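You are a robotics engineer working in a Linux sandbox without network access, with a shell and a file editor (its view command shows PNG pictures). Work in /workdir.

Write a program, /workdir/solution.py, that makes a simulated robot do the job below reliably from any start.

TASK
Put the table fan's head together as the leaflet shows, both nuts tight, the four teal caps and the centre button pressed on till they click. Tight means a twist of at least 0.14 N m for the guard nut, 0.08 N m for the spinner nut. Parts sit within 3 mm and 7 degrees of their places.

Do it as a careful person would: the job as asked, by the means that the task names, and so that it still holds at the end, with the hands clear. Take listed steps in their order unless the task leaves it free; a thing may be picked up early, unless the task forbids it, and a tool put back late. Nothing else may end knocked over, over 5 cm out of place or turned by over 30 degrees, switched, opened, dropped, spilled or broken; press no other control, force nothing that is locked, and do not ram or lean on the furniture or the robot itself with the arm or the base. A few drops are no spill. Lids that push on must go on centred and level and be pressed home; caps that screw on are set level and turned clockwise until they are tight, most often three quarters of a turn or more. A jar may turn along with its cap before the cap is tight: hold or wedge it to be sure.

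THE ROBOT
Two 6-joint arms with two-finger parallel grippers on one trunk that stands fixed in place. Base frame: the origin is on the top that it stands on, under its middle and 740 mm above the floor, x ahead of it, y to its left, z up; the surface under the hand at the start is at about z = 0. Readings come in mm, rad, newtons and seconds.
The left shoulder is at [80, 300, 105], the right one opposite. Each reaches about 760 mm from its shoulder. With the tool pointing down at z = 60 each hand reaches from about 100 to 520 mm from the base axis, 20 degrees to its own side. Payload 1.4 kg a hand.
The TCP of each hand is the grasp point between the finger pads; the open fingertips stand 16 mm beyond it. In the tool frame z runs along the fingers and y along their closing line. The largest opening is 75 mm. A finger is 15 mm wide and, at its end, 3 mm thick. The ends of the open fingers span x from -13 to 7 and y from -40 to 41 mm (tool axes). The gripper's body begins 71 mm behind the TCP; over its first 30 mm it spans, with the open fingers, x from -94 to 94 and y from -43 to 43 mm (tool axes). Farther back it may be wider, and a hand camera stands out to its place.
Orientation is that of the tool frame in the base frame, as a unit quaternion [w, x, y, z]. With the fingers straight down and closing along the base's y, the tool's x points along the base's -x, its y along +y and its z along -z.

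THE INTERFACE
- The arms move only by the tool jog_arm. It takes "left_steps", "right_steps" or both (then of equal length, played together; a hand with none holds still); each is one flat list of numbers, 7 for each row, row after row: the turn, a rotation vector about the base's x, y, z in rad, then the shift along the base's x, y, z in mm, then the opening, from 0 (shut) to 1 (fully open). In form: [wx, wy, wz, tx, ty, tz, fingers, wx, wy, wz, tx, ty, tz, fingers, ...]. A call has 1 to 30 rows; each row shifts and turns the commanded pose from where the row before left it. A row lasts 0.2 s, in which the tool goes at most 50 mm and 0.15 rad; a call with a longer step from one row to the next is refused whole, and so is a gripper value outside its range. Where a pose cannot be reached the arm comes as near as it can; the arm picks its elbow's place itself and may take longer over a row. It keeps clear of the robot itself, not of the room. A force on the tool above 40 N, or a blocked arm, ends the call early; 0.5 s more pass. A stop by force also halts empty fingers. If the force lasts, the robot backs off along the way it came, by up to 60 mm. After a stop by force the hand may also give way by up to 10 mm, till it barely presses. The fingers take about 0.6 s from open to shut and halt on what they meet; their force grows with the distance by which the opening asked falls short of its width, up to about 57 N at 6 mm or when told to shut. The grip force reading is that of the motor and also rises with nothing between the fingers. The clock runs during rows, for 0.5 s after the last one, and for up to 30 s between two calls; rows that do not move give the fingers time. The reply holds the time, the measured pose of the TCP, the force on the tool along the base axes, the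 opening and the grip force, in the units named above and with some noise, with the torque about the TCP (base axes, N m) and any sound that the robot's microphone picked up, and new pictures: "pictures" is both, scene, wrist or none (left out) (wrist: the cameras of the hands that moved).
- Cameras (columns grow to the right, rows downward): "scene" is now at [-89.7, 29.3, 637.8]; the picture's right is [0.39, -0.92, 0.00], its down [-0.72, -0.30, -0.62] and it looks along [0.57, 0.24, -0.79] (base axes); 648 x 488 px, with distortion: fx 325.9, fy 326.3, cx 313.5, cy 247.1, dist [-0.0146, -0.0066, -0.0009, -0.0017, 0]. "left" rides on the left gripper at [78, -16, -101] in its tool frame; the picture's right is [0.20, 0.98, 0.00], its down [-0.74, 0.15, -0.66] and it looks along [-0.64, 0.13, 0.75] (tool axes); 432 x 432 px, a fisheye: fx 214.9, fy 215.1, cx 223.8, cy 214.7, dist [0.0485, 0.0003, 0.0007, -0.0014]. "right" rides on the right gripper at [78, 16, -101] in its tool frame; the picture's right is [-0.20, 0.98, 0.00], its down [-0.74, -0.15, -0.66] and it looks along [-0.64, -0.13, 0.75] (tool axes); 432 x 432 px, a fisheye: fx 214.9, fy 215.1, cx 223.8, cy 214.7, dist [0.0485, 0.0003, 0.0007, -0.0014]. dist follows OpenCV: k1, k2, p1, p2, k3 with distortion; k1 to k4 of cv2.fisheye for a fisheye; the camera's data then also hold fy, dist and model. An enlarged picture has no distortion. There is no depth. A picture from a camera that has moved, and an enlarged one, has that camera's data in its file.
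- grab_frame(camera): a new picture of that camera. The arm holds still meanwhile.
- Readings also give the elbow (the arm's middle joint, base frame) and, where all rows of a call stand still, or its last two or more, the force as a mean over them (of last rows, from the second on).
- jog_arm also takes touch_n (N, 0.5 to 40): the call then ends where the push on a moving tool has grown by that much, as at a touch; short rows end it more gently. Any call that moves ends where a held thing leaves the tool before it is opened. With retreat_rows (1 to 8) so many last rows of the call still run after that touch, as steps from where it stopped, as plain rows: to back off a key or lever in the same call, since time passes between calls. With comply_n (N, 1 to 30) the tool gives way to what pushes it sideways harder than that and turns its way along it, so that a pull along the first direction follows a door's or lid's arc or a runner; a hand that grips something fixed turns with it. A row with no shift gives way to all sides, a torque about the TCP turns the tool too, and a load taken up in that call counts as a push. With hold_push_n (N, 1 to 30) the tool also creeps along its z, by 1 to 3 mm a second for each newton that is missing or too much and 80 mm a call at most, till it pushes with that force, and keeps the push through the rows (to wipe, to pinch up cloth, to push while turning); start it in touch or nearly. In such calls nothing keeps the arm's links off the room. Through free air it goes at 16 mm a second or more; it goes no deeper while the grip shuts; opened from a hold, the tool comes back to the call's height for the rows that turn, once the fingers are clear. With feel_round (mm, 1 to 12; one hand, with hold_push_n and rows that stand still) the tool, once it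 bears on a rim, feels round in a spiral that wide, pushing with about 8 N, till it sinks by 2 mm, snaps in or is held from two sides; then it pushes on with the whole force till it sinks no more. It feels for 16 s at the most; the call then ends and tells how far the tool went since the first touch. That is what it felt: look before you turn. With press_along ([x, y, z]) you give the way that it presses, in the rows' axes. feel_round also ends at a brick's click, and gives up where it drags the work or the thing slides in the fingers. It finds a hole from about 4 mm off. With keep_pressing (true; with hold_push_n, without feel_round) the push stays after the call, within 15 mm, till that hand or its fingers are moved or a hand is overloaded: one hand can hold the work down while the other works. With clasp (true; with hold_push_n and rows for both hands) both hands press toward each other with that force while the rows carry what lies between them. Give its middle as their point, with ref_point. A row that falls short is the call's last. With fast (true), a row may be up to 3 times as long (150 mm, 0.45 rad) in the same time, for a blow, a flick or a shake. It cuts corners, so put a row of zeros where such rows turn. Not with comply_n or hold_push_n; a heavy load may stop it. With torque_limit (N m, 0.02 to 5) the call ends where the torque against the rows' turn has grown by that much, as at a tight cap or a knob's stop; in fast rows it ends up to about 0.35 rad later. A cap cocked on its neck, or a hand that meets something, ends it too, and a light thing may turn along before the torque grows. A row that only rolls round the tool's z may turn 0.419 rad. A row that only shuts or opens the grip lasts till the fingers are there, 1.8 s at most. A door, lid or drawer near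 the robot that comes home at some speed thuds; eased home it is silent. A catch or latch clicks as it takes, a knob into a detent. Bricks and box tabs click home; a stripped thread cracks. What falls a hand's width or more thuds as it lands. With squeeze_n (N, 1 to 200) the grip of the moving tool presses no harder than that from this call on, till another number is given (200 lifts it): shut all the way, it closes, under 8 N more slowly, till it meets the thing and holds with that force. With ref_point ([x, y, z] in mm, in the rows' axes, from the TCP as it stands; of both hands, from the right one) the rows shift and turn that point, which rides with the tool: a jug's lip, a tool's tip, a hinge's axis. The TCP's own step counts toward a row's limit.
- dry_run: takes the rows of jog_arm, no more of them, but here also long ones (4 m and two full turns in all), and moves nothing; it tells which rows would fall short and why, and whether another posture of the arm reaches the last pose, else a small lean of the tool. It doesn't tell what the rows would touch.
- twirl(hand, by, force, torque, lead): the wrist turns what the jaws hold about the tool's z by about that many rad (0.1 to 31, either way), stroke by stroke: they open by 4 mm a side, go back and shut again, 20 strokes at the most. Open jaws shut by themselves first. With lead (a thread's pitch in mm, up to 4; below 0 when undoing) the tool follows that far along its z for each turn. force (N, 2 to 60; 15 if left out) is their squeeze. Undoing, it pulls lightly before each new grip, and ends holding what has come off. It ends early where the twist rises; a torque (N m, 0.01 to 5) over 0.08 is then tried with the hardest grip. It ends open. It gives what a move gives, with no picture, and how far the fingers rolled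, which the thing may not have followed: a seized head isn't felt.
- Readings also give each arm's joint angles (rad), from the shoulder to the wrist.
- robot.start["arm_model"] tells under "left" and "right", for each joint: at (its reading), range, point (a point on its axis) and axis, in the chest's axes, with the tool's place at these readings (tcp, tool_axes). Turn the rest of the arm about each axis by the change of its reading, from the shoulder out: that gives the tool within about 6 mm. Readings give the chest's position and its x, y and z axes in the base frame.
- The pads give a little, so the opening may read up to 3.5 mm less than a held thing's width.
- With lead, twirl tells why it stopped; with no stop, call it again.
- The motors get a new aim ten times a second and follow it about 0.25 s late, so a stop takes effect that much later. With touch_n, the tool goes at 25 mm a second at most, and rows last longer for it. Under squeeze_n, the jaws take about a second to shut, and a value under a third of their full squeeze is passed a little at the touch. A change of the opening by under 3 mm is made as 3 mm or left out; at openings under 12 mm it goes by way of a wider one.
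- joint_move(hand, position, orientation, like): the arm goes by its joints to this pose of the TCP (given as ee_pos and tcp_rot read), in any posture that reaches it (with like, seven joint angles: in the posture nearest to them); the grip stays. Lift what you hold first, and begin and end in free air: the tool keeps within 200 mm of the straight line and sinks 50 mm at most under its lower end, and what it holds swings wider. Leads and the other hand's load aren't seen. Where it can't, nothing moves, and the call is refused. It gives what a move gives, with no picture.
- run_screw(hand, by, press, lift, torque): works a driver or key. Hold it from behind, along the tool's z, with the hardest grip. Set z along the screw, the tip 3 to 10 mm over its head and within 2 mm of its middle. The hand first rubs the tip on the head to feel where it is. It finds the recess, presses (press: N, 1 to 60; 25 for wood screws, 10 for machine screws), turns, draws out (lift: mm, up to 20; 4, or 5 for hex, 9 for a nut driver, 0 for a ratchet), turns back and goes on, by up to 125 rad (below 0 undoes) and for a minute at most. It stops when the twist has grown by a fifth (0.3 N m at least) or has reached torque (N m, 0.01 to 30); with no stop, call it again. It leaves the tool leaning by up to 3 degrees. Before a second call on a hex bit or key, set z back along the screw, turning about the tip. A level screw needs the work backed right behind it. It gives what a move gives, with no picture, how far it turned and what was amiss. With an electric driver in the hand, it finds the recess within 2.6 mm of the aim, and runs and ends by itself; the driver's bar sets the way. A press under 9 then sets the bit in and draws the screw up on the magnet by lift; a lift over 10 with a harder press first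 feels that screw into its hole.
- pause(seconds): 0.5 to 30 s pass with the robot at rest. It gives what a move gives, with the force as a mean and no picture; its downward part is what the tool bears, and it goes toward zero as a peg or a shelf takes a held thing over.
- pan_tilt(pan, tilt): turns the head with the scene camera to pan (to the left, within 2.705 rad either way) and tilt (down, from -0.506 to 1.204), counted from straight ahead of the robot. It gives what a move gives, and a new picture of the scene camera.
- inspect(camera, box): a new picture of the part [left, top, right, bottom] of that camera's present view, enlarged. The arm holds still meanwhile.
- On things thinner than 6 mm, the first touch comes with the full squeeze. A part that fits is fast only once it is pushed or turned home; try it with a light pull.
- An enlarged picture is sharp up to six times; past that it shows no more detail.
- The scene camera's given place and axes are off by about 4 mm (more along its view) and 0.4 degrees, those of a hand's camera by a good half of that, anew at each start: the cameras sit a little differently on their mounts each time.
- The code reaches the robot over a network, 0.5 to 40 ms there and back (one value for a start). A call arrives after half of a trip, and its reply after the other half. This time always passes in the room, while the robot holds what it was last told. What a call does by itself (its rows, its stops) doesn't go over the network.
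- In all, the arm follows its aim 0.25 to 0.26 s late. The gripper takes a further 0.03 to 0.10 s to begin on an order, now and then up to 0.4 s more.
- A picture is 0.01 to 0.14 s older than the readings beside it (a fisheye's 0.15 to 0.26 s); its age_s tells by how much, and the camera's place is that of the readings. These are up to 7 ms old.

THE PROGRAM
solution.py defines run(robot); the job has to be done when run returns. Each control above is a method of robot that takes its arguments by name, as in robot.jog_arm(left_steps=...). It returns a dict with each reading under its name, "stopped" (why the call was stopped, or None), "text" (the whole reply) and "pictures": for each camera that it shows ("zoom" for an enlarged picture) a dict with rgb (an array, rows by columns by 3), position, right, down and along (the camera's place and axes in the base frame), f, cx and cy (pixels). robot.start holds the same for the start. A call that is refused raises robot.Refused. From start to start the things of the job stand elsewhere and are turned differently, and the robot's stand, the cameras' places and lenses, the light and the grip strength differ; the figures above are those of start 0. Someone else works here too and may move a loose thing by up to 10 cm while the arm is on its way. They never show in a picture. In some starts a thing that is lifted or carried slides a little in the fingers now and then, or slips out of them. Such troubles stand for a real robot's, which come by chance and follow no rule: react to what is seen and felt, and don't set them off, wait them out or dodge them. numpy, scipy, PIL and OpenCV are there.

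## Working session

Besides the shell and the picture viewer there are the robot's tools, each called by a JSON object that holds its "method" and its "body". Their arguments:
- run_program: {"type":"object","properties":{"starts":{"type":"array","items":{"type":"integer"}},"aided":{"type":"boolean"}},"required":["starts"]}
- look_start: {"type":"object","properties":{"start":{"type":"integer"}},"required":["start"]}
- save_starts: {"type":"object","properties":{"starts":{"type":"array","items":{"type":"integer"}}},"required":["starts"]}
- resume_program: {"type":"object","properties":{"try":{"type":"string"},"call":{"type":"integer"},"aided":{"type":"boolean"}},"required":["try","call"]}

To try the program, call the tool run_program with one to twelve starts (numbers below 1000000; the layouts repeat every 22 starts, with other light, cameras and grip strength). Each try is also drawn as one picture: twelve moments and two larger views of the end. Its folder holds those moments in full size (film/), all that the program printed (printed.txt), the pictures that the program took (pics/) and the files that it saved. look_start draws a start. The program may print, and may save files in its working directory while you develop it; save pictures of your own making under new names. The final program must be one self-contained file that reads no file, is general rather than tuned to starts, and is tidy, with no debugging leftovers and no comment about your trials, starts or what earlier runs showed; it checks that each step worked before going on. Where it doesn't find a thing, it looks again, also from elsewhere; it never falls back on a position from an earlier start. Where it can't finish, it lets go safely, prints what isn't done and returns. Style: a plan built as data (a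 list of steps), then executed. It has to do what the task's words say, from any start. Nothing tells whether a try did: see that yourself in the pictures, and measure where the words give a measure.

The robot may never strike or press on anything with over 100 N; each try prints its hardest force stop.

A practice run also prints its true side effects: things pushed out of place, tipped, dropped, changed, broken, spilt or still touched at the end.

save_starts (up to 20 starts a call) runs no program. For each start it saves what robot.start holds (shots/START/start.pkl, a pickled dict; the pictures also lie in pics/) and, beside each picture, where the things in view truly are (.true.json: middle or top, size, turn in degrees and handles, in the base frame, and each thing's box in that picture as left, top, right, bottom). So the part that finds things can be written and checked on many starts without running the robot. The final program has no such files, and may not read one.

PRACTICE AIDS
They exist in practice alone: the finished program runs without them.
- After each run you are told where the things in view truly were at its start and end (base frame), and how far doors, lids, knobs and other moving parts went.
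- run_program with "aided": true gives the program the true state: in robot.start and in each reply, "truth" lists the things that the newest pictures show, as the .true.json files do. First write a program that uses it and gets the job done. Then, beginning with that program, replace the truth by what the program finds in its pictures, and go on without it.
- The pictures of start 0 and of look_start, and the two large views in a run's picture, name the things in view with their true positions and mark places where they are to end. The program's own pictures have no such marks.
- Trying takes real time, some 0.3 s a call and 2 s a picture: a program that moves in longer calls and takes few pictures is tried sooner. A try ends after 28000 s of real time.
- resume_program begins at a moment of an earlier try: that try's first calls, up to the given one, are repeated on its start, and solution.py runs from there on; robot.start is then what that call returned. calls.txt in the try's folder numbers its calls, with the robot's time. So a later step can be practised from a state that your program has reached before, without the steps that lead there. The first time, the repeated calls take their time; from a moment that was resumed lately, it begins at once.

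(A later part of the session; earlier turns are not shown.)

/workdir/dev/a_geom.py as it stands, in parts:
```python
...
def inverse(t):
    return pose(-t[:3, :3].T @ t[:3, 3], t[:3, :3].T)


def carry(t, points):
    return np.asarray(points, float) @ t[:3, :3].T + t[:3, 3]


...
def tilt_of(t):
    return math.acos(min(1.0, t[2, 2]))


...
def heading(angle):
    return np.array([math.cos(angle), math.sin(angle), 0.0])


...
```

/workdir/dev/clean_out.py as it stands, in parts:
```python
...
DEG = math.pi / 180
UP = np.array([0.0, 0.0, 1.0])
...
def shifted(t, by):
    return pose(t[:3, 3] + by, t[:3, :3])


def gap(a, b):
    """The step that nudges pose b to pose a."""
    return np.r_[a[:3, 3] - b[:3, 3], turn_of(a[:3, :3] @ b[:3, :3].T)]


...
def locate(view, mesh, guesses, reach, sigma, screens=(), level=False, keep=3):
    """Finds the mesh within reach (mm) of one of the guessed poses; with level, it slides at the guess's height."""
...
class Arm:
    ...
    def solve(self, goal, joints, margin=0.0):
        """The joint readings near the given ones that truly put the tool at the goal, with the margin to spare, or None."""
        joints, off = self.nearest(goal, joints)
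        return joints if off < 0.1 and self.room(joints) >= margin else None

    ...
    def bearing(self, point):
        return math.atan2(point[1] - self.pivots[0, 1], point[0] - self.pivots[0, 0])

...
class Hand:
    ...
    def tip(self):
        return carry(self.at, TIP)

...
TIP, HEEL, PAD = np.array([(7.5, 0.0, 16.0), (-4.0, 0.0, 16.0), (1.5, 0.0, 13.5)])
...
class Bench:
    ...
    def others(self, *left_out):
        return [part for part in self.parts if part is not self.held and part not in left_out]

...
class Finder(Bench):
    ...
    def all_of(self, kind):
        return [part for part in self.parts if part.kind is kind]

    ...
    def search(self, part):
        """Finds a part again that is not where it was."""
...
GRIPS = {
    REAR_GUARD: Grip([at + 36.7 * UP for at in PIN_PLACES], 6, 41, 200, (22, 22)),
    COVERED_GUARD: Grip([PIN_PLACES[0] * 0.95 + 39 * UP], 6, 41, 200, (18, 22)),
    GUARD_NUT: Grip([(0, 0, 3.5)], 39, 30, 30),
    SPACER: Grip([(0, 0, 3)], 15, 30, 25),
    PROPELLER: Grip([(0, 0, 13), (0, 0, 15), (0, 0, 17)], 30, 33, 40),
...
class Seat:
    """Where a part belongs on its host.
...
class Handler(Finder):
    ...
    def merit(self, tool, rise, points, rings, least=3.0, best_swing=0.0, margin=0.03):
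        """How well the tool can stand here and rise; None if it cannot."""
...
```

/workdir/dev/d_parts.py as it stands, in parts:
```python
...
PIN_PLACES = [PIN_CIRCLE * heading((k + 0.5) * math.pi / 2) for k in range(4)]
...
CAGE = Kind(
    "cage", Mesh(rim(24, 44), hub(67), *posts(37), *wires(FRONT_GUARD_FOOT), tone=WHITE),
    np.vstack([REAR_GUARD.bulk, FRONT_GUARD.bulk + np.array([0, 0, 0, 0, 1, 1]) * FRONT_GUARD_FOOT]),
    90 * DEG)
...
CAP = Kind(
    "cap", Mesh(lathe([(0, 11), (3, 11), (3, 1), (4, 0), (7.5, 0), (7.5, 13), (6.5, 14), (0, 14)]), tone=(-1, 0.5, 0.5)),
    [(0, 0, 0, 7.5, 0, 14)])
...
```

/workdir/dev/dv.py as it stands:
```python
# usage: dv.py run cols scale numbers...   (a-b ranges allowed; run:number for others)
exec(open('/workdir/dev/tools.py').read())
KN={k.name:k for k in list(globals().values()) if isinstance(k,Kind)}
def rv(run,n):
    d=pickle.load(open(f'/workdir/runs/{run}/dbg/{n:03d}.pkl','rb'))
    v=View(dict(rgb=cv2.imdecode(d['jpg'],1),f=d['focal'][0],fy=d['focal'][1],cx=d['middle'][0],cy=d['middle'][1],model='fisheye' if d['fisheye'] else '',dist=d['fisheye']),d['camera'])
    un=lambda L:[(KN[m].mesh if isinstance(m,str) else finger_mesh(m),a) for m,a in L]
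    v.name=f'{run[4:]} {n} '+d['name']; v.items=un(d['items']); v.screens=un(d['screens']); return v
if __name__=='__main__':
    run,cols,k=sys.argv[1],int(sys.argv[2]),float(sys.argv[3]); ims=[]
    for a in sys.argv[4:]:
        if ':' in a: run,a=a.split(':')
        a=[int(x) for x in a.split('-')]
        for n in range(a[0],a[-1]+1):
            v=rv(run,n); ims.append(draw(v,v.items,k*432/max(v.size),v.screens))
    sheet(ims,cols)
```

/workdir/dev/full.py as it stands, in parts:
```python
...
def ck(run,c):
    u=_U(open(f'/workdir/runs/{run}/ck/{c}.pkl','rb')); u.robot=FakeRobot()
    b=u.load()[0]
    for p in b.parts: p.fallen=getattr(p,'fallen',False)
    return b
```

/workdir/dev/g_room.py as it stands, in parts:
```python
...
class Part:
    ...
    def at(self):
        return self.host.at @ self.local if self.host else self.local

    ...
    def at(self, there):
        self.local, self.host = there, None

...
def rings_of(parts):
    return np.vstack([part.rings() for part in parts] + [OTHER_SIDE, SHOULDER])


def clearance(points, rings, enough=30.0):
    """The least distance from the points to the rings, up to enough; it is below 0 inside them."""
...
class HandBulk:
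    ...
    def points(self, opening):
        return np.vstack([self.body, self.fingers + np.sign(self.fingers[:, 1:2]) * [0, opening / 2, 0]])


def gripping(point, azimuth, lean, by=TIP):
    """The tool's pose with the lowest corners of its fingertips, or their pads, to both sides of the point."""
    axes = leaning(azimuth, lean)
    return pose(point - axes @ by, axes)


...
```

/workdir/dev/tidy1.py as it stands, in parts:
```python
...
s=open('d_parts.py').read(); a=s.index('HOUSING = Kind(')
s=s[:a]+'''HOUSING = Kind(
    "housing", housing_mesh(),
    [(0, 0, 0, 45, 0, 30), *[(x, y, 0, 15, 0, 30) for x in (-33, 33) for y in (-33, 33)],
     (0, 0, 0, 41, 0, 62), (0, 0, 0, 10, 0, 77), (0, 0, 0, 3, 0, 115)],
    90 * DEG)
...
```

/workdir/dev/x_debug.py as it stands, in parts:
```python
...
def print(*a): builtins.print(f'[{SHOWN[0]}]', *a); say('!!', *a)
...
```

```bash
cd /workdir/dev; cat > z10.py <<'E'
__name__='x'
exec(open('/workdir/dev/dv.py').read())
import re,time
for run in sys.argv[1:]:
    L=open(f'/workdir/runs/{run}/log.txt').read().splitlines()
    ns=[int(re.match(r'\[(\d+)\]',l)[1]) for l in L if re.match(r'\[\d+\]  host ',l)]
    for n in ns:
        d=pickle.load(open(f'/workdir/runs/{run}/dbg/{n:03d}.pkl','rb'))
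        q=float(re.search(r' q([\d.]+)',d['name'])[1])
        if q>=0.5: continue
        v=rv(run,n); mesh,at=v.items[0]
        gs=[shifted(at,(x,y,0)) for x in range(-36,37,12) for y in range(-36,37,12) if 0<math.hypot(x,y)<40]
        wide=locate(v,mesh,gs,8,(20,20,1.5,0.01,0.01,0.1),v.screens,level=True)
        print(v.name,f'| wide q{wide.quality:.2f} dq {wide.quality-q:.2f} err {np.linalg.norm(gap(wide.at,at)[:2]):.1f} yaw {gap(wide.at,at)[5]/DEG:.1f}',flush=True)
E
(timeout 280 python z10.py 072_start226 072_start233 072_start234 072_start235 072_start236 072_start237 > /tmp/a.txt &  timeout 280 python z10.py 072_start232 072_start240 072_start238 072_start239 072_start241 072_start248 > /tmp/b.txt; wait); cat /tmp/a.txt /tmp/b.txt | wc -l; cat /tmp/a.txt /tmp/b.txt | awk '{for(i=1;i<=NF;i++) if($i=="err" && $(i+1)>4) print}' | sort -t'q' -k4 -n -r | head -20; grep -c cage /tmp/a.txt /tmp/b.txt
```

```text
164
start248 73 housing q0.35 n342 | wide q0.47 dq 0.12 err 9.1 yaw 0.1
start248 153 housing q0.34 n301 | wide q0.33 dq -0.01 err 10.8 yaw 0.7
start226 162 housing q0.34 n204 | wide q0.26 dq -0.08 err 39.8 yaw -0.5
start226 166 housing q0.39 n204 | wide q0.26 dq -0.13 err 37.9 yaw -0.9
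start226 164 housing q0.39 n174 | wide q0.26 dq -0.13 err 40.3 yaw 1.4
start241 137 housing q0.49 n202 | wide q0.34 dq -0.15 err 12.2 yaw -0.0
start233 115 housing q0.45 n177 | wide q0.30 dq -0.15 err 6.8 yaw 0.7
start232 103 housing q0.49 n179 | wide q0.34 dq -0.15 err 7.5 yaw 0.9
start237 109 housing q0.48 n165 | wide q0.32 dq -0.16 err 47.0 yaw 0.3
start234 170 housing q0.49 n196 | wide q0.32 dq -0.17 err 26.7 yaw 0.8
start232 162 housing q0.46 n169 | wide q0.29 dq -0.17 err 17.3 yaw 0.3
start241 143 housing q0.48 n199 | wide q0.30 dq -0.18 err 12.3 yaw 0.3
start248 102 housing q0.49 n194 | wide q0.30 dq -0.19 err 6.6 yaw 0.6
start238 172 housing q0.47 n188 | wide q0.26 dq -0.21 err 40.5 yaw 0.9
start238 112 housing q0.48 n153 | wide q0.27 dq -0.21 err 11.3 yaw -1.5
start239 182 rear guard q0.46 n328 | wide q0.24 dq -0.22 err 45.2 yaw 0.2
start233 201 rear guard q0.48 n286 | wide q0.25 dq -0.23 err 45.6 yaw 2.7
start237 191 rear guard q0.49 n260 | wide q0.25 dq -0.24 err 4.6 yaw -1.5
/tmp/a.txt:0
/tmp/b.txt:2
```

```bash
cd /workdir/dev; cat > z11.py <<'E'
__name__='x'
exec(open('/workdir/dev/dv.py').read())
import re
R=[]
for f in sorted(glob.glob('/workdir/runs/0[67]*_start*/log.txt')):
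    run=f.split('/')[3]; L=open(f).read().splitlines(); lastheld=None; lasthost=None; cur=None; step=''; k=0
    for l in L:
        m=re.match(r'\[(\d+)\] (.*)',l)
        if not m: continue
        n,t=int(m[1]),m[2]
        if t.startswith('== '): step=t; k=0
        if t.startswith(' held') or re.match(r' anew \d',t): lastheld=n
        if t.startswith(' host '): lasthost=n
        if t.startswith(' over'): over=t
        if t.startswith(' anew ['): an=[float(x) for x in t.split('[')[1].split(']')[0].split()]
        p=re.match(r' push ([\d.]+) .* az([-\d.]+) lean([\d.]+)',t)
        if p and float(p[1])==7 and 'cap' in step and float(p[3])>43:
            try:
                d=pickle.load(open(f'/workdir/runs/{run}/dbg/{lastheld:03d}.pkl','rb')); h=pickle.load(open(f'/workdir/runs/{run}/dbg/{lasthost:03d}.pkl','rb'))
            except FileNotFoundError: cur=None; continue
            cap=d['items'][0][1]; tool=d['screens'][0][1]; tip=carry(inverse(cap),carry(tool,TIP)); 
            cage=h['items'][0][1]; out=math.atan2(*(cap[:3,3]-cage[:3,3])[1::-1])
            az=float(p[2])*DEG; rel=carry(tool,TIP)-cap[:3,3]
            cur=dict(run=run,k=k,z=tip[2] if k==0 else an[2],fw=rel@heading(az) if k==0 else 0,lean=float(p[3]),az=float(p[2]),sw=(az-out)/DEG,tilt=tilt_of(cap)/DEG,click=0); R.append(cur); k+=1
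        elif p and float(p[1])==7: cur=None
        if cur and 'heard: snap' in t: cur['click']=1
for r in sorted(R,key=lambda r:(r['k']>0,r['click'],r['z'])): print(r['run'],r['k'],'click' if r['click'] else '  -  ',*(f"{k} {r[k]:.1f}" for k in ('z','fw','lean','az','sw','tilt')))
E
python z11.py; grep -n "^TIP\|^HEEL\|^PAD\|TIP, " a_geom.py b_mesh.py d_parts.py e_arm.py | head; grep -n "def finger_mesh" -B8 -A22 d_parts.py
```

```text
66-
67-def propeller_mesh():
68-    middle, thick = np.tile(BLADE.mean(0), (len(BLADE), 1)), 1.6 * UP
69-    blades = [[carry(upright((0, 0, 0), k * 120 * DEG), ring) for ring in (middle - thick, BLADE - thick, BLADE, middle)]
70-              for k in range(3)]
71-    return Mesh(lathe([(3.2, 0), (15, 0), (15, 19.2), (14.2, 20), (3.2, 20), (3.2, 0)]), *blades, tone=(-1, 0, 1))
72-
73-
74:def finger_mesh(width):
75-    """Both fingers in the tool's frame, from sections (z, least and greatest x, inner and outer y)."""
76-    sections = [(-58, -95, 8.7, 2.9, 2.9), (-58, -95, 8.7, 2.9, 25), (-28, -40.6, 8.2, 1.4, 13.2), (-12.8, -27.5, 8, 0, 7.2),
77-                (15, -5.4, 7.5, 0, 2.8), (16, -4, 6.7, 0.1, 2.3), (16, 0, 0, 1, 1)]
78-    rings = np.array([[(x0, y0, z), (x1, y0, z), (x1, y1, z), (x0, y1, z)] for z, x0, x1, y0, y1 in sections])
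79-    rings += [0, width / 2, 0]
80-    return Mesh(rings, rings[:, ::-1] * [1, -1, 1], tone=BLACK)
81-
82-
83-class Kind:
84-    """A sort of part. Its bulk is a list of upright rings (x, y, inner and outer radius, foot, top); it looks alike
85-    again after a turn by period; a guard's wires run along wire (radius, height)."""
86-
87-    def __init__(self, name, mesh, bulk, period=None, wire=()):
88-        self.name, self.mesh, self.bulk, self.period, self.wire = name, mesh, np.array(bulk, float), period, wire
89-        self.height = self.bulk[:, 5].max()
90-        self.radius = (np.hypot(*self.bulk[:, :2].T) + self.bulk[:, 3]).max()
91-
92-
93-HOUSING = Kind(
94-    "housing", housing_mesh(),
95-    [(0, 0, 0, 45, 0, 30), *[(x, y, 0, 15, 0, 30) for x in (-33, 33) for y in (-33, 33)],
96-     (0, 0, 0, 41, 0, 62), (0, 0, 0, 10, 0, 77), (0, 0, 0, 3, 0, 115)],Traceback (most recent call last):
  File "/workdir/dev/z11.py", line 21, in <module>
    cap=d['items'][0][1]; tool=d['screens'][0][1]; tip=carry(inverse(cap),carry(tool,TIP));
                                                                                     ^^^
NameError: name 'TIP' is not defined
```

```bash
cd /workdir/dev; grep -n "TIP" g_room.py | head -5; sed -i "s#^import re#import re\nexec(open('/workdir/dev/g_room.py').read())#" z11.py; python z11.py
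```

```text
6:TIP, HEEL, PAD = np.array([(7.5, 0.0, 16.0), (-4.0, 0.0, 16.0), (1.5, 0.0, 13.5)])
111:def gripping(point, azimuth, lean, by=TIP):
072_start232 0   -   z 7.3 fw -0.9 lean 47.8 az 9.8 sw 53.5 tilt 0.9
064_start64 0   -   z 7.7 fw -1.1 lean 46.1 az 11.4 sw 55.0 tilt 0.7
064_start125 0   -   z 7.8 fw -0.5 lean 48.4 az 9.8 sw 54.4 tilt 1.1
067_start117 0   -   z 7.9 fw 0.0 lean 46.8 az 9.6 sw 54.1 tilt 1.5
072_start248 0   -   z 8.0 fw -0.3 lean 48.0 az 2.5 sw 46.2 tilt 1.1
067_start124 0   -   z 8.0 fw -1.2 lean 49.1 az 3.0 sw 47.4 tilt 1.4
072_start240 0   -   z 8.5 fw 0.9 lean 48.6 az 11.0 sw 52.9 tilt 0.7
064_start115 0   -   z 8.5 fw 0.1 lean 46.1 az 9.9 sw 53.5 tilt 1.0
072_start235 0   -   z 8.6 fw 0.2 lean 48.2 az 9.7 sw 54.8 tilt 1.1
072_start238 0   -   z 8.8 fw -0.7 lean 48.9 az 9.3 sw 52.6 tilt 0.2
064_start126 0   -   z 8.8 fw -0.3 lean 47.3 az 10.5 sw 55.3 tilt 0.5
067_start118 0   -   z 8.8 fw -0.2 lean 48.3 az 9.1 sw 54.7 tilt 0.5
070_start124 0   -   z 9.3 fw -0.4 lean 48.4 az 10.9 sw 54.7 tilt 1.0
072_start226 0   -   z 9.8 fw -1.4 lean 49.2 az 3.3 sw 46.5 tilt 0.2
064_start123 0 click z 6.2 fw -0.5 lean 45.6 az -41.6 sw -175.2 tilt 0.4
072_start239 0 click z 6.7 fw -0.3 lean 46.8 az 17.3 sw 60.2 tilt 1.1
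067_start111 0 click z 7.4 fw 0.3 lean 43.9 az 9.8 sw 54.9 tilt 1.8
067_start110 0 click z 7.6 fw -1.3 lean 47.0 az 16.2 sw 60.9 tilt 0.6
064_start121 0 click z 7.6 fw -0.1 lean 45.8 az 8.1 sw 53.5 tilt 0.5
072_start236 0 click z 7.7 fw 0.5 lean 47.5 az 11.3 sw 57.4 tilt 1.1
067_start111 0 click z 7.8 fw 0.1 lean 48.6 az -30.1 sw -76.1 tilt 0.9
067_start127 0 click z 7.9 fw -0.9 lean 47.6 az 10.2 sw 55.0 tilt 0.4
067_start152 0 click z 8.0 fw 0.6 lean 47.6 az 10.4 sw 53.1 tilt 1.1
064_start86 0 click z 8.1 fw -0.7 lean 50.3 az 11.2 sw 55.3 tilt 0.4
067_start114 0 click z 8.4 fw -0.1 lean 48.1 az 14.5 sw 59.9 tilt 0.9
064_start113 0 click z 8.4 fw 0.5 lean 48.4 az 10.0 sw 56.5 tilt 0.6
067_start116 0 click z 8.5 fw -1.1 lean 47.8 az 10.5 sw 54.4 tilt 0.5
067_start129 0 click z 8.6 fw -0.5 lean 47.5 az 17.4 sw 60.5 tilt 0.7
072_start241 0 click z 8.6 fw -0.2 lean 44.0 az -42.6 sw -179.4 tilt 0.4
067_start120 0 click z 8.8 fw 0.5 lean 47.3 az 10.2 sw 55.0 tilt 1.3
064_start122 0 click z 8.8 fw 0.3 lean 46.1 az 9.8 sw 53.8 tilt 0.9
072_start233 0 click z 9.0 fw 1.0 lean 46.5 az 9.5 sw 53.6 tilt 0.6
069_start124 0 click z 9.1 fw 0.4 lean 48.2 az 11.0 sw 55.5 tilt 1.1
064_start119 0 click z 9.1 fw 0.2 lean 47.0 az 9.3 sw 57.4 tilt 0.3
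072_start233 0 click z 9.2 fw 0.4 lean 47.8 az -42.8 sw -179.3 tilt 1.1
064_start123 0 click z 9.2 fw 0.0 lean 45.9 az 9.5 sw 55.4 tilt 1.1
071_start124 0 click z 9.2 fw 0.5 lean 47.6 az 11.6 sw 56.4 tilt 1.2
072_start234 0 click z 9.2 fw 0.5 lean 47.5 az 11.1 sw 55.4 tilt 1.2
067_start130 0 click z 9.4 fw 0.6 lean 48.4 az 18.7 sw 61.9 tilt 1.2
072_start237 0 click z 9.7 fw 1.5 lean 47.6 az 9.6 sw 54.7 tilt 0.9
064_start112 0 click z 10.0 fw 0.9 lean 47.9 az 10.6 sw 58.7 tilt 0.7
072_start241 0 click z 10.2 fw 0.9 lean 46.8 az 8.6 sw 53.3 tilt 0.7
067_start124 1   -   z 9.8 fw 0.0 lean 49.7 az 3.3 sw 47.2 tilt 0.4
072_start226 1   -   z 11.1 fw 0.0 lean 48.6 az 2.6 sw 44.9 tilt 0.6
072_start235 1   -   z 12.5 fw 0.0 lean 48.2 az 9.2 sw 53.2 tilt 0.1
067_start124 2   -   z 12.6 fw 0.0 lean 49.5 az 3.7 sw 47.1 tilt 0.6
071_start124 1   -   z 14.1 fw 0.0 lean 47.5 az 11.1 sw 55.9 tilt 1.2
067_start118 1 click z 10.6 fw 0.0 lean 47.6 az 9.3 sw 54.3 tilt 0.2
072_start248 1 click z 11.2 fw 0.0 lean 48.7 az 3.2 sw 46.8 tilt 1.1
067_start117 1 click z 11.3 fw 0.0 lean 46.7 az 9.0 sw 52.1 tilt 0.3
072_start240 1 click z 11.4 fw 0.0 lean 48.3 az 11.1 sw 53.5 tilt 0.4
064_start125 1 click z 11.9 fw 0.0 lean 47.9 az 9.4 sw 53.0 tilt 0.6
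072_start235 2 click z 11.9 fw 0.0 lean 47.3 az 8.7 sw 51.9 tilt 0.3
072_start238 1 click z 11.9 fw 0.0 lean 48.4 az 9.2 sw 51.6 tilt 0.6
072_start232 1 click z 12.0 fw 0.0 lean 48.1 az 9.9 sw 51.9 tilt 0.3
064_start64 1 click z 12.5 fw 0.0 lean 46.2 az 11.9 sw 54.1 tilt 0.4
072_start226 2 click z 12.6 fw 0.0 lean 48.7 az 2.8 sw 45.4 tilt 0.2
064_start115 1 click z 12.8 fw 0.0 lean 44.9 az 9.6 sw 53.9 tilt 0.3
064_start126 1 click z 13.6 fw 0.0 lean 47.8 az 10.6 sw 53.4 tilt 0.1
067_start124 3 click z 14.1 fw 0.0 lean 50.0 az 3.5 sw 47.5 tilt 0.4
070_start124 1 click z 14.1 fw 0.0 lean 48.8 az 11.4 sw 55.2 tilt 1.0
```

```bash
cd /workdir/dev; cat e_arm.py | sed -n 1,140p; cat full.py; cat mk.sh; grep -h -B1 -A0 "bring \[1[0-9]\|bring \[[2-9]\." ../runs/0[67]*_start*/log.txt | grep "bring \[[0-9.]* 4[4-9]\|bring \[[0-9.]* 5" | cut -d' ' -f2- | sort -t'[' -k2 -n | uniq | head -60
```

```text
# ---------------------------------------------------------------- the arm

class Arm:
    """The left arm's kinematics as read and as they truly are.

    fix holds what the readings miss: the joints' offsets, their sag under gravity, and the seats of the base and the hand.
    """

    SPREAD = np.r_[[0.05] * 6, [1e-6, 0.003, 0.003, 0.02, 0.02, 1e-6], 40, 40, 25, 0.02, 0.02, 0.15, [3] * 3, [0.008] * 3]
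    LINK_MASSES = (0, 1.47, 0.98, 0.47, 0.4, 0.8)
    STIFFNESS = np.array([75, 75, 68, 9.6, 9.6, 9.6])
    ELBOW_STRETCHED, RESERVE = 0.3, np.array([0, 0, 0.25, 0, 0, 0])

    def __init__(self, start):
        model = start["arm_model"]["left"]
        chest = pose(start["chest position"], rotation_of(start["chest axes"]))
        self.moving = [k for k, (low, high) in enumerate(model["range"]) if high > low]
        self.home, self.limits = np.array(model["at"])[self.moving], np.array(model["range"])[self.moving]
        self.limits[2, 0] = self.ELBOW_STRETCHED
        self.pivots = carry(chest, np.array(model["point"])[self.moving])
        self.axes = np.array(model["axis"])[self.moving] @ chest[:3, :3].T
        self.axes /= np.linalg.norm(self.axes, axis=1, keepdims=True)
        self.tool = chest @ pose(model["tcp"], rotation_of(model["tool_axes"]))
        self.twists = np.zeros((6, 4, 4))
        for twist, axis, pivot in zip(self.twists, self.axes, self.pivots):
            twist[:3, :3], twist[:3, 3] = skew(axis), np.cross(pivot, axis)
        self.twists_twice = self.twists @ self.twists
        p = self.pivots
        self.mass_centres = np.array([p[0], (p[1] + p[2]) / 2, (p[2] + p[3]) / 2, (p[3] + p[4]) / 2,
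                                      p[5] + 20 * self.axes[5], p[5] - 45 * self.axes[5]])
        self.fix, self.base_seat, self.hand_seat, self.sightings = np.zeros(24), np.eye(4), np.eye(4), []

    def links(self, joints):
        """How each link has moved from its home, and the joints' axes and pivots."""
        angle = (joints - self.home)[:, None, None]
        links = np.eye(4) + np.sin(angle) * self.twists + (1 - np.cos(angle)) * self.twists_twice
        for k in range(1, 6):
            links[k] = links[k - 1] @ links[k]
        turns = links[:, :3, :3]
        return links, (turns @ self.axes[..., None])[..., 0], (turns @ self.pivots[..., None])[..., 0] + links[:, :3, 3]

    def read_pose(self, joints):
        return self.links(joints)[0][5] @ self.tool

    def loads(self, joints):
        """The torque of gravity about each joint, in N m."""
        links, axes, pivots = self.links(joints)
        centres = (links[:, :3, :3] @ self.mass_centres[..., None])[..., 0] + links[:, :3, 3]
        weights = 9.81e-3 * np.array(self.LINK_MASSES)
        levers = np.cumsum((weights[:, None] * centres)[::-1], 0)[::-1] - np.cumsum(weights[::-1])[::-1, None] * pivots
        return axes[:, 1] * levers[:, 0] - axes[:, 0] * levers[:, 1]

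    def bend(self, joints):
        return self.fix[:6] + self.fix[6:12] * self.loads(joints)

    def true_pose(self, joints, read=None):
        """Where the tool truly is; read is its pose reading, which is finer than the joints' own."""
        bent = self.read_pose(joints + self.bend(joints))
        if read is not None:
            bent = bent @ inverse(self.read_pose(joints)) @ read
        return self.base_seat @ bent @ self.hand_seat

    def forearm(self, joints):
        """Points along the middle of the forearm and the wrist."""
        elbow, upper, lower = carry(self.base_seat, self.links(joints + self.bend(joints))[2][2:5])
        return np.array([(elbow + upper) / 2, (elbow + 3 * upper) / 4, upper, (upper + lower) / 2, lower])

    def nearest(self, goal, joints):
        """The joint readings near the given ones that truly put the tool nearest to the goal, and how far off it stays."""
        aim = inverse(self.base_seat) @ goal @ inverse(self.hand_seat)
        low, high = self.limits.T
        bend, lever = self.bend(joints), np.array([1, 1, 1, 200, 200, 200])
        for attempt in range(30):
            links, axes, pivots = self.links(joints + bend)
            here = links[5] @ self.tool
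            miss = gap(aim, here) * lever
            if miss @ miss < 4e-4:
                break
            slope = np.c_[np.cross(axes, here[:3, 3] - pivots), axes] * lever
            pull = slope @ miss
            slope[(joints <= low) & (pull < 0) | (joints >= high) & (pull > 0)] = 0
            step = np.linalg.solve(slope @ slope.T + (1 + 0.02 * miss @ miss) * np.eye(6), slope @ miss)
            joints, before = np.clip(joints + step * min(1, 0.5 / max(np.abs(step).max(), 1e-9)), low, high), joints
            if attempt > 3 and np.abs(joints - before).max() < 1e-4 * math.sqrt(miss @ miss):
                break
        return joints + bend - self.bend(joints), math.sqrt(miss @ miss)

    def solve(self, goal, joints, margin=0.0):
        """The joint readings near the given ones that truly put the tool at the goal, with the margin to spare, or None."""
        joints, off = self.nearest(goal, joints)
        return joints if off < 0.1 and self.room(joints) >= margin else None

    def strain(self, joints, point, force):
        """How far the joints' aims must lie beyond them for the tool to push with the force (N) at its point."""
        links, axes, pivots = self.links(joints)
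        return np.cross(axes, (carry(links[5] @ self.tool, point) - pivots) / 1000) @ force / self.STIFFNESS

    def room(self, joints):
        return min((joints - self.limits[:, 0] - self.RESERVE).min(), (self.limits[:, 1] - joints).min())

    def bearing(self, point):
        return math.atan2(point[1] - self.pivots[0, 1], point[0] - self.pivots[0, 0])

    def learn(self, joints, read, fit, known):
        """Refines fix by the sighting of a thing whose pose is known."""
        spread = np.linalg.inv(fit.information + np.diag([1e-3] * 3 + [10.0] * 3)) + np.diag([0.5] * 3 + [0.002] * 3) ** 2
        weight = np.linalg.inv(np.linalg.cholesky(spread))
        self.sightings.append((joints, read, inverse(self.true_pose(joints, read)) @ fit.at, known, weight))
        for _ in range(3):
            normal, pull = np.diag(self.SPREAD ** -2.0), -self.fix / self.SPREAD ** 2
            for joints, read, seen, known, weight in self.sightings:
                tool = self.true_pose(joints, read)
                thing = tool @ seen
                _, axes, pivots = self.links(joints + self.bend(joints))
                axes, pivots = axes @ self.base_seat[:3, :3].T, carry(self.base_seat, pivots)
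                by_joint = np.c_[np.cross(axes, thing[:3, 3] - pivots), axes].T
                by_base = seat_slope(np.eye(3), thing[:3, 3] - self.base_seat[:3, 3])
                by_hand = seat_slope(tool[:3, :3], thing[:3, 3] - tool[:3, 3])
                slope = weight @ np.c_[by_joint, by_joint * self.loads(joints), by_base, by_hand]
                miss = weight @ gap(known, thing)
                trust = 1 / (1 + miss @ miss / 25) if len(self.sightings) > 6 else 1.0
                normal, pull = normal + trust * slope.T @ slope, pull + trust * slope.T @ miss
            self.fix = self.fix + np.linalg.solve(normal, pull)
            self.base_seat, self.hand_seat = nudged(np.eye(4), self.fix[12:18]), nudged(np.eye(4), self.fix[18:])

    def anchor(self):
        """Moves the true frame so that the arm's base stands in it as it is read; gives that move."""
        move = inverse(upright(self.base_seat[:3, 3] * [1, 1, 0], yaw_of(self.base_seat)))
        self.base_seat = move @ self.base_seat
        return move


def seat_slope(axes, lever):
    """How a pose at the end of the lever follows small shifts and turns along the axes."""
    return np.block([[axes, -skew(lever) @ axes], [np.zeros((3, 3)), axes]])
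exec(open('/workdir/dev/tools.py').read())
_load('g_room','g_spot','h_bench','h_find','i_grip','j_fit','n_plan')
_src=open('/workdir/dev/x_debug.py').read()
exec(_src[_src.index('class _U'):_src.index('def begin')])
K6 = np.array([1, 1, 1, 1 / DEG, 1 / DEG, 1 / DEG])
say=print
def show(*a,**k): pass
class FakeRobot:
    class Refused(Exception): pass
    def dry_run(s,**k): return dict(text='')
def ck(run,c):
    u=_U(open(f'/workdir/runs/{run}/ck/{c}.pkl','rb')); u.robot=FakeRobot()
    b=u.load()[0]
    for p in b.parts: p.fallen=getattr(p,'fallen',False)
    return b
#!/bin/sh
cd /workdir/dev; cat [a-n]_*.py x_debug.py "$@" > ../solution.py; python -c "import ast;ast.parse(open('/workdir/solution.py').read())"
bring [3.41 49.25] [0.58 0.79 0.86 0.81 2.10 0.58]
bring [3.49 48.58] [0.58 0.80 0.84 0.83 2.09 0.58]
bring [4.07 45.82] [0.54 0.82 0.80 0.88 1.95 0.50]
bring [9.53 48.17] [0.61 0.76 0.88 0.79 2.14 0.56]
bring [9.53 48.97] [0.61 0.74 0.93 0.75 2.14 0.56]
bring [9.55 46.95] [0.62 0.80 0.80 0.88 2.13 0.61]
bring [9.59 48.20] [0.59 0.82 0.79 0.88 2.11 0.54]
bring [9.60 48.70] [0.57 0.85 0.74 0.93 2.06 0.49]
bring [9.62 48.81] [0.61 0.77 0.89 0.79 2.15 0.54]
bring [9.63 46.68] [0.62 0.81 0.78 0.88 2.15 0.59]
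bring [9.68 48.69] [0.61 0.80 0.82 0.84 2.15 0.54]
bring [9.77 48.39] [0.61 0.80 0.81 0.86 2.14 0.53]
bring [9.81 47.73] [0.60 0.79 0.82 0.85 2.13 0.59]
bring [9.93 46.91] [0.62 0.82 0.77 0.88 2.16 0.59]
bring [10.10 49.10] [0.61 0.75 0.92 0.77 2.14 0.61]
bring [10.12 48.65] [0.59 0.86 0.73 0.93 2.11 0.56]
bring [10.23 45.87] [0.62 0.75 0.87 0.81 2.13 0.68]
bring [10.24 49.13] [0.60 0.75 0.91 0.77 2.14 0.61]
bring [10.27 47.82] [0.60 0.74 0.92 0.78 2.09 0.59]
bring [10.29 46.16] [0.60 0.81 0.79 0.89 2.10 0.61]
bring [10.34 47.29] [0.60 0.77 0.85 0.83 2.10 0.59]
bring [10.76 48.45] [0.59 0.85 0.74 0.91 2.12 0.59]
bring [10.77 46.12] [0.59 0.77 0.85 0.83 2.08 0.65]
bring [10.86 48.66] [0.59 0.80 0.83 0.85 2.10 0.61]
bring [10.89 47.17] [0.57 0.81 0.81 0.87 2.05 0.63]
bring [10.95 46.79] [0.58 0.75 0.89 0.80 2.05 0.60]
bring [10.99 48.51] [0.59 0.84 0.76 0.91 2.15 0.73]
bring [11.03 50.25] [0.61 0.77 0.89 0.79 2.16 0.56]
bring [11.05 48.61] [0.59 0.76 0.89 0.79 2.11 0.57]
bring [11.06 49.02] [0.60 0.79 0.84 0.83 2.13 0.57]
bring [11.53 48.73] [0.57 0.83 0.78 0.90 2.08 0.61]
bring [11.57 48.43] [0.57 0.85 0.74 0.93 2.09 0.61]
bring [11.57 48.62] [0.57 0.84 0.75 0.92 2.09 0.61]
bring [11.57 48.66] [0.58 0.86 0.72 0.94 2.10 0.61]
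bring [15.16 49.04] [0.67 0.81 0.77 0.88 2.30 0.67]
bring [17.04 48.69] [0.62 0.81 0.81 0.88 2.21 0.73]
bring [17.89 48.26] [0.64 0.79 0.82 0.86 2.23 0.76]
bring [17.94 48.34] [0.64 0.80 0.80 0.88 2.23 0.76]
bring [18.54 49.08] [0.60 0.83 0.77 0.90 2.19 0.73]
```

```bash
cd /workdir/dev; cat > z12.py <<'E'
exec(open('/workdir/dev/full.py').read())
import re
for run in sys.argv[1:]:
    L=open(f'/workdir/runs/{run}/log.txt').read()
    c=int(re.search(r'== press cap 1 on call (\d+)',L)[1])
    b=ck(run,c); b.arm.limits[2,0]=0.3
    if run==sys.argv[1]: print(b.arm.limits.T)
    cage=b.all_of(CAGE)[0]
    seats=[Seat(cage, PIN_PLACES[pin] + 37 * UP, [(11, 0.6)], rest=1.4) for pin in (3,0,2,1)]
    seat=max(seats,key=lambda s:math.dist(s.at[:2,3],(80,300))); cap=b.all_of(CAP)[0]
    p=seat.at[:3,3]; out=math.atan2(*(p-cage.place)[1::-1]); bear=b.arm.bearing(p)
    print(run,'pin',p,'out',out/DEG,'bearing',bear/DEG)
    rings = rings_of(b.others(cap)); points, rings = b.bulk.points(GRIPS[CAP].parting), rings[rings[:, 5] > seat.at[2, 3] + 2]
    for lean in (41,45,47,49):
        row=[]
        for sw in (22.5,30,37.5,41,45,52.5,60):
            tool=gripping(p+8.6*UP,bear+sw*DEG,lean*DEG)
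            m=b.merit(shifted(tool,1.4*UP),seat.rise-1.4,points,rings,least=-9,margin=-0.3)
            j=b.arm.solve(shifted(tool,seat.rise*UP),b.arm.home,-0.3)
            room=clearance(carry(shifted(tool,1.4*UP),points),rings[rings[:,5]>carry(tool,TIP)[2]],12)
            view = clearance(np.linspace(carry(tool, TIP), (tool @ b.hand.mount)[:3, 3], 30)[4:], rings, 4.0)
            row.append(f"sw{(bear-out)/DEG+sw:.0f}: "+('---' if m is None else f'm{m+1.5*(view-4):.1f} r{room:.1f} v{view:.1f} j{b.arm.room(j):.2f}'))
        print('  lean',lean,' | '.join(row))
E
python z12.py 072_start226 072_start232 072_start235 072_start239 072_start248; grep -n "^CAGE" -B12 -A8 d_parts.py; sed -n 75,125p g_room.py
```

```text
[[-2.58 -1.54  0.3  -1.54  0.03 -2.06]
 [ 3.02  2.06  3.05  1.54  3.11  2.06]]
072_start226 pin [589.75  34.8  110.  ] out -44.604833980991486 bearing -26.592812051629807
  lean 41 sw41: --- | sw48: --- | sw56: --- | sw59: --- | sw63: --- | sw71: --- | sw78: ---
  lean 45 sw41: m-8.2 r0.0 v-3.1 j0.06 | sw48: --- | sw56: --- | sw59: --- | sw63: --- | sw71: --- | sw78: ---
  lean 47 sw41: m-7.7 r-0.5 v-4.1 j0.22 | sw48: m-6.6 r-0.6 v-1.3 j0.05 | sw56: --- | sw59: --- | sw63: --- | sw71: --- | sw78: ---
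  lean 49 sw41: m-9.0 r-1.0 v-5.0 j0.34 | sw48: m-5.7 r-1.0 v-2.2 j0.20 | sw56: m-8.7 r-1.0 v1.4 j-0.07 | sw59: --- | sw63: --- | sw71: --- | sw78: ---
072_start232 pin [566.02  39.51 110.  ] out -44.28394526286303 bearing -27.234080048276574
  lean 41 sw40: m-4.2 r0.7 v-1.2 j0.09 | sw47: m-9.8 r0.3 v0.8 j-0.10 | sw55: --- | sw58: --- | sw62: --- | sw70: --- | sw77: ---
  lean 45 sw40: m-5.2 r0.0 v-3.1 j0.33 | sw47: m-2.5 r-0.3 v-0.7 j0.22 | sw55: m-1.4 r-0.4 v2.7 j0.03 | sw58: m-8.3 r-0.4 v4.0 j-0.15 | sw62: --- | sw70: --- | sw77: ---
  lean 47 sw40: m-6.6 r-0.5 v-3.7 j0.43 | sw47: m-2.8 r-0.6 v-0.9 j0.32 | sw55: m0.7 r-0.6 v2.3 j0.16 | sw58: m0.5 r-0.6 v3.7 j0.05 | sw62: m-11.0 r-0.9 v4.0 j-0.19 | sw70: --- | sw77: ---
  lean 49 sw40: m-8.7 r-1.0 v-4.8 j0.51 | sw47: m-4.9 r-1.0 v-2.1 j0.41 | sw55: m0.5 r-1.0 v1.6 j0.27 | sw58: m1.7 r-1.0 v3.2 j0.17 | sw62: m-0.5 r-1.0 v4.0 j0.02 | sw70: --- | sw77: ---
072_start235 pin [573.84  35.35 110.  ] out -45.19183650422691 bearing -27.2592764487833
  lean 41 sw40: m-9.5 r0.7 v-2.0 j-0.03 | sw48: --- | sw55: --- | sw59: --- | sw63: --- | sw70: --- | sw78: ---
  lean 45 sw40: m-5.5 r0.0 v-3.3 j0.28 | sw48: m-3.9 r-0.3 v-0.9 j0.14 | sw55: m-9.7 r-0.3 v2.4 j-0.13 | sw59: --- | sw63: --- | sw70: --- | sw78: ---
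  lean 47 sw40: m-7.3 r-0.5 v-4.2 j0.38 | sw48: m-3.5 r-0.6 v-1.4 j0.27 | sw55: m-1.5 r-0.6 v2.0 j0.07 | sw59: m-6.6 r-0.6 v3.5 j-0.09 | sw63: --- | sw70: --- | sw78: ---
  lean 49 sw40: m-9.4 r-1.0 v-5.2 j0.47 | sw48: m-5.4 r-1.0 v-2.4 j0.37 | sw55: m-0.8 r-1.0 v1.2 j0.20 | sw59: m-0.2 r-1.0 v3.0 j0.09 | sw63: m-9.0 r-1.0 v4.0 j-0.15 | sw70: --- | sw78: ---
072_start239 pin [560.03  44.04 110.  ] out -43.85367557333528 bearing -27.111654041254717
  lean 41 sw39: m-3.7 r0.7 v-2.0 j0.19 | sw47: m-3.7 r0.3 v-0.0 j0.05 | sw54: --- | sw58: --- | sw62: --- | sw69: --- | sw77: ---
  lean 45 sw39: m-6.1 r0.0 v-3.7 j0.41 | sw47: m-3.1 r-0.3 v-1.4 j0.31 | sw54: m-0.6 r-0.4 v1.5 j0.14 | sw58: m-0.1 r-0.4 v3.6 j0.03 | sw62: --- | sw69: --- | sw77: ---
  lean 47 sw39: m-7.5 r-0.5 v-4.3 j0.50 | sw47: m-4.5 r-0.6 v-2.1 j0.40 | sw54: m-0.2 r-0.6 v0.9 j0.26 | sw58: m1.6 r-0.6 v2.9 j0.16 | sw62: m-1.2 r-0.9 v4.0 j0.00 | sw69: --- | sw77: ---
  lean 49 sw39: m-9.5 r-1.0 v-5.3 j0.58 | sw47: m-6.0 r-1.0 v-2.8 j0.49 | sw54: m-1.0 r-1.0 v0.6 j0.35 | sw58: m1.4 r-1.0 v2.3 j0.27 | sw62: m2.3 r-1.0 v4.0 j0.14 | sw69: --- | sw77: ---
072_start248 pin [589.95  35.75 110.  ] out -44.48411048130311 bearing -26.506200481064532
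  lean 41 sw40: --- | sw48: --- | sw55: --- | sw59: --- | sw63: --- | sw70: --- | sw78: ---
  lean 45 sw40: m-8.2 r0.0 v-3.1 j0.06 | sw48: --- | sw55: --- | sw59: --- | sw63: --- | sw70: --- | sw78: ---
  lean 47 sw40: m-7.7 r-0.5 v-4.1 j0.22 | sw48: m-6.7 r-0.6 v-1.3 j0.04 | sw55: --- | sw59: --- | sw63: --- | sw70: --- | sw78: ---
  lean 49 sw40: m-8.9 r-1.0 v-4.9 j0.34 | sw48: m-5.7 r-1.0 v-2.2 j0.20 | sw55: m-9.3 r-1.0 v1.4 j-0.08 | sw59: --- | sw63: --- | sw70: --- | sw78: ---
98-REAR_GUARD = Kind(
99-    "rear guard", rear_guard_mesh(),
100-    [(0, 0, 0, 27, 0, 3), (0, 0, 79, 81, 24, 34),
101-     *[(0, 0, inner, outer, 23 - dome(inner, 27, 22), 25 - dome(outer, 27, 22)) for inner, outer in BANDS],
102-     *[(*at[:2], 0, 8, 30, 34) for at in PIN_PLACES], *[(*at[:2], 0, 3, 34, 48) for at in PIN_PLACES]],
103-    90 * DEG, [(radius, 24 - dome(radius, 27, 22)) for radius in range(36, 77, 4)])
104-COVERED_GUARD = Kind("covered guard", near_side_mesh(), REAR_GUARD.bulk)
105-FRONT_GUARD = Kind(
106-    "front guard", front_guard_mesh(),
107-    [(0, 0, 0, 22, 33, 42), *[(0, 0, 0, outer, 0, 11 + dome((inner + outer) / 2, 22, 26)) for inner, outer in BANDS],
108-     (0, 0, 0, 81, 0, 10), *[(*at[:2], 0, 8, 0, 3) for at in PIN_PLACES]],
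109-    90 * DEG, [(radius, 10 + dome(radius, 22, 26)) for radius in range(32, 77, 4)])
110:CAGE = Kind(
111-    "cage", Mesh(rim(24, 44), hub(67), *posts(37), *wires(FRONT_GUARD_FOOT), tone=WHITE),
112-    np.vstack([REAR_GUARD.bulk, FRONT_GUARD.bulk + np.array([0, 0, 0, 0, 1, 1]) * FRONT_GUARD_FOOT]),
113-    90 * DEG)
114-PROPELLER = Kind(
115-    "propeller", propeller_mesh(),
116-    [(0, 0, 0, 15, 0, 20),
117-     *[(*carry(upright((0, 0, 0), k * 120 * DEG), (x, y, 0))[:2], 0, radius, 0, top)
118-       for k in range(3) for x, y, radius, top in ((45, 25, 18, 17), (48, 0, 19, 10), (22, 5, 11, 13))]],


def strewn(corners, pitch):
    """Points over a quad, at most pitch apart."""
    a, b, c, d = corners
    u, v = (np.linspace(0, 1, 2 + int(max(np.linalg.norm(p), np.linalg.norm(q)) / pitch))
            for p, q in ((b - a, c - d), (d - a, c - b)))
    u, v = (grid.reshape(-1, 1) for grid in np.meshgrid(u, v))
    return (a * (1 - u) + b * u) * (1 - v) + (d * (1 - u) + c * u) * v


def skin(mesh, pitch):
    points = np.vstack([strewn(corners, pitch) for corners in mesh.points[mesh.quads]])
    return points[np.unique(np.rint(points * 2 / pitch), axis=0, return_index=True)[1]]


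def block(low, high):
    (x0, y0, z0), (x1, y1, z1) = low, high
    outline = np.array([(x0, y0), (x1, y0), (x1, y1), (x0, y1)], float)
    middle = np.tile(outline.mean(0), (4, 1))
    return [np.c_[ring, np.full(4, z)] for ring, z in ((middle, z0), (outline, z0), (outline, z1), (middle, z1))]


class HandBulk:
    """Points over the hand, in the tool's frame."""

    def __init__(self):
        camera = carry(pose((84, -18, -110), turn([0, -42 * DEG, 0])), block((-13, -14, -13), (13, 14, 13)))
        body = Mesh(block((-95, -45, -95), (10, 45, -62)), lathe([(30, -150), (30, -95)], 12, (-44, 0)),
                    lathe([(0, -215), (45, -215), (45, -150)], 12, (-44, 0)), block((-16, -22, -128), (70, 4, -108)), camera)
        self.body, self.fingers = skin(body, 14.0), skin(finger_mesh(0.02), 7.0)

    def points(self, opening):
        return np.vstack([self.body, self.fingers + np.sign(self.fingers[:, 1:2]) * [0, opening / 2, 0]])


def gripping(point, azimuth, lean, by=TIP):
    """The tool's pose with the lowest corners of its fingertips, or their pads, to both sides of the point."""
    axes = leaning(azimuth, lean)
    return pose(point - axes @ by, axes)


def stance_of(tool):
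    """The azimuth and the lean of a tool."""
    azimuth = math.atan2(-tool[0, 1], tool[1, 1])
    return azimuth, math.atan2(tool[:3, 2] @ heading(azimuth), -tool[2, 2])
```

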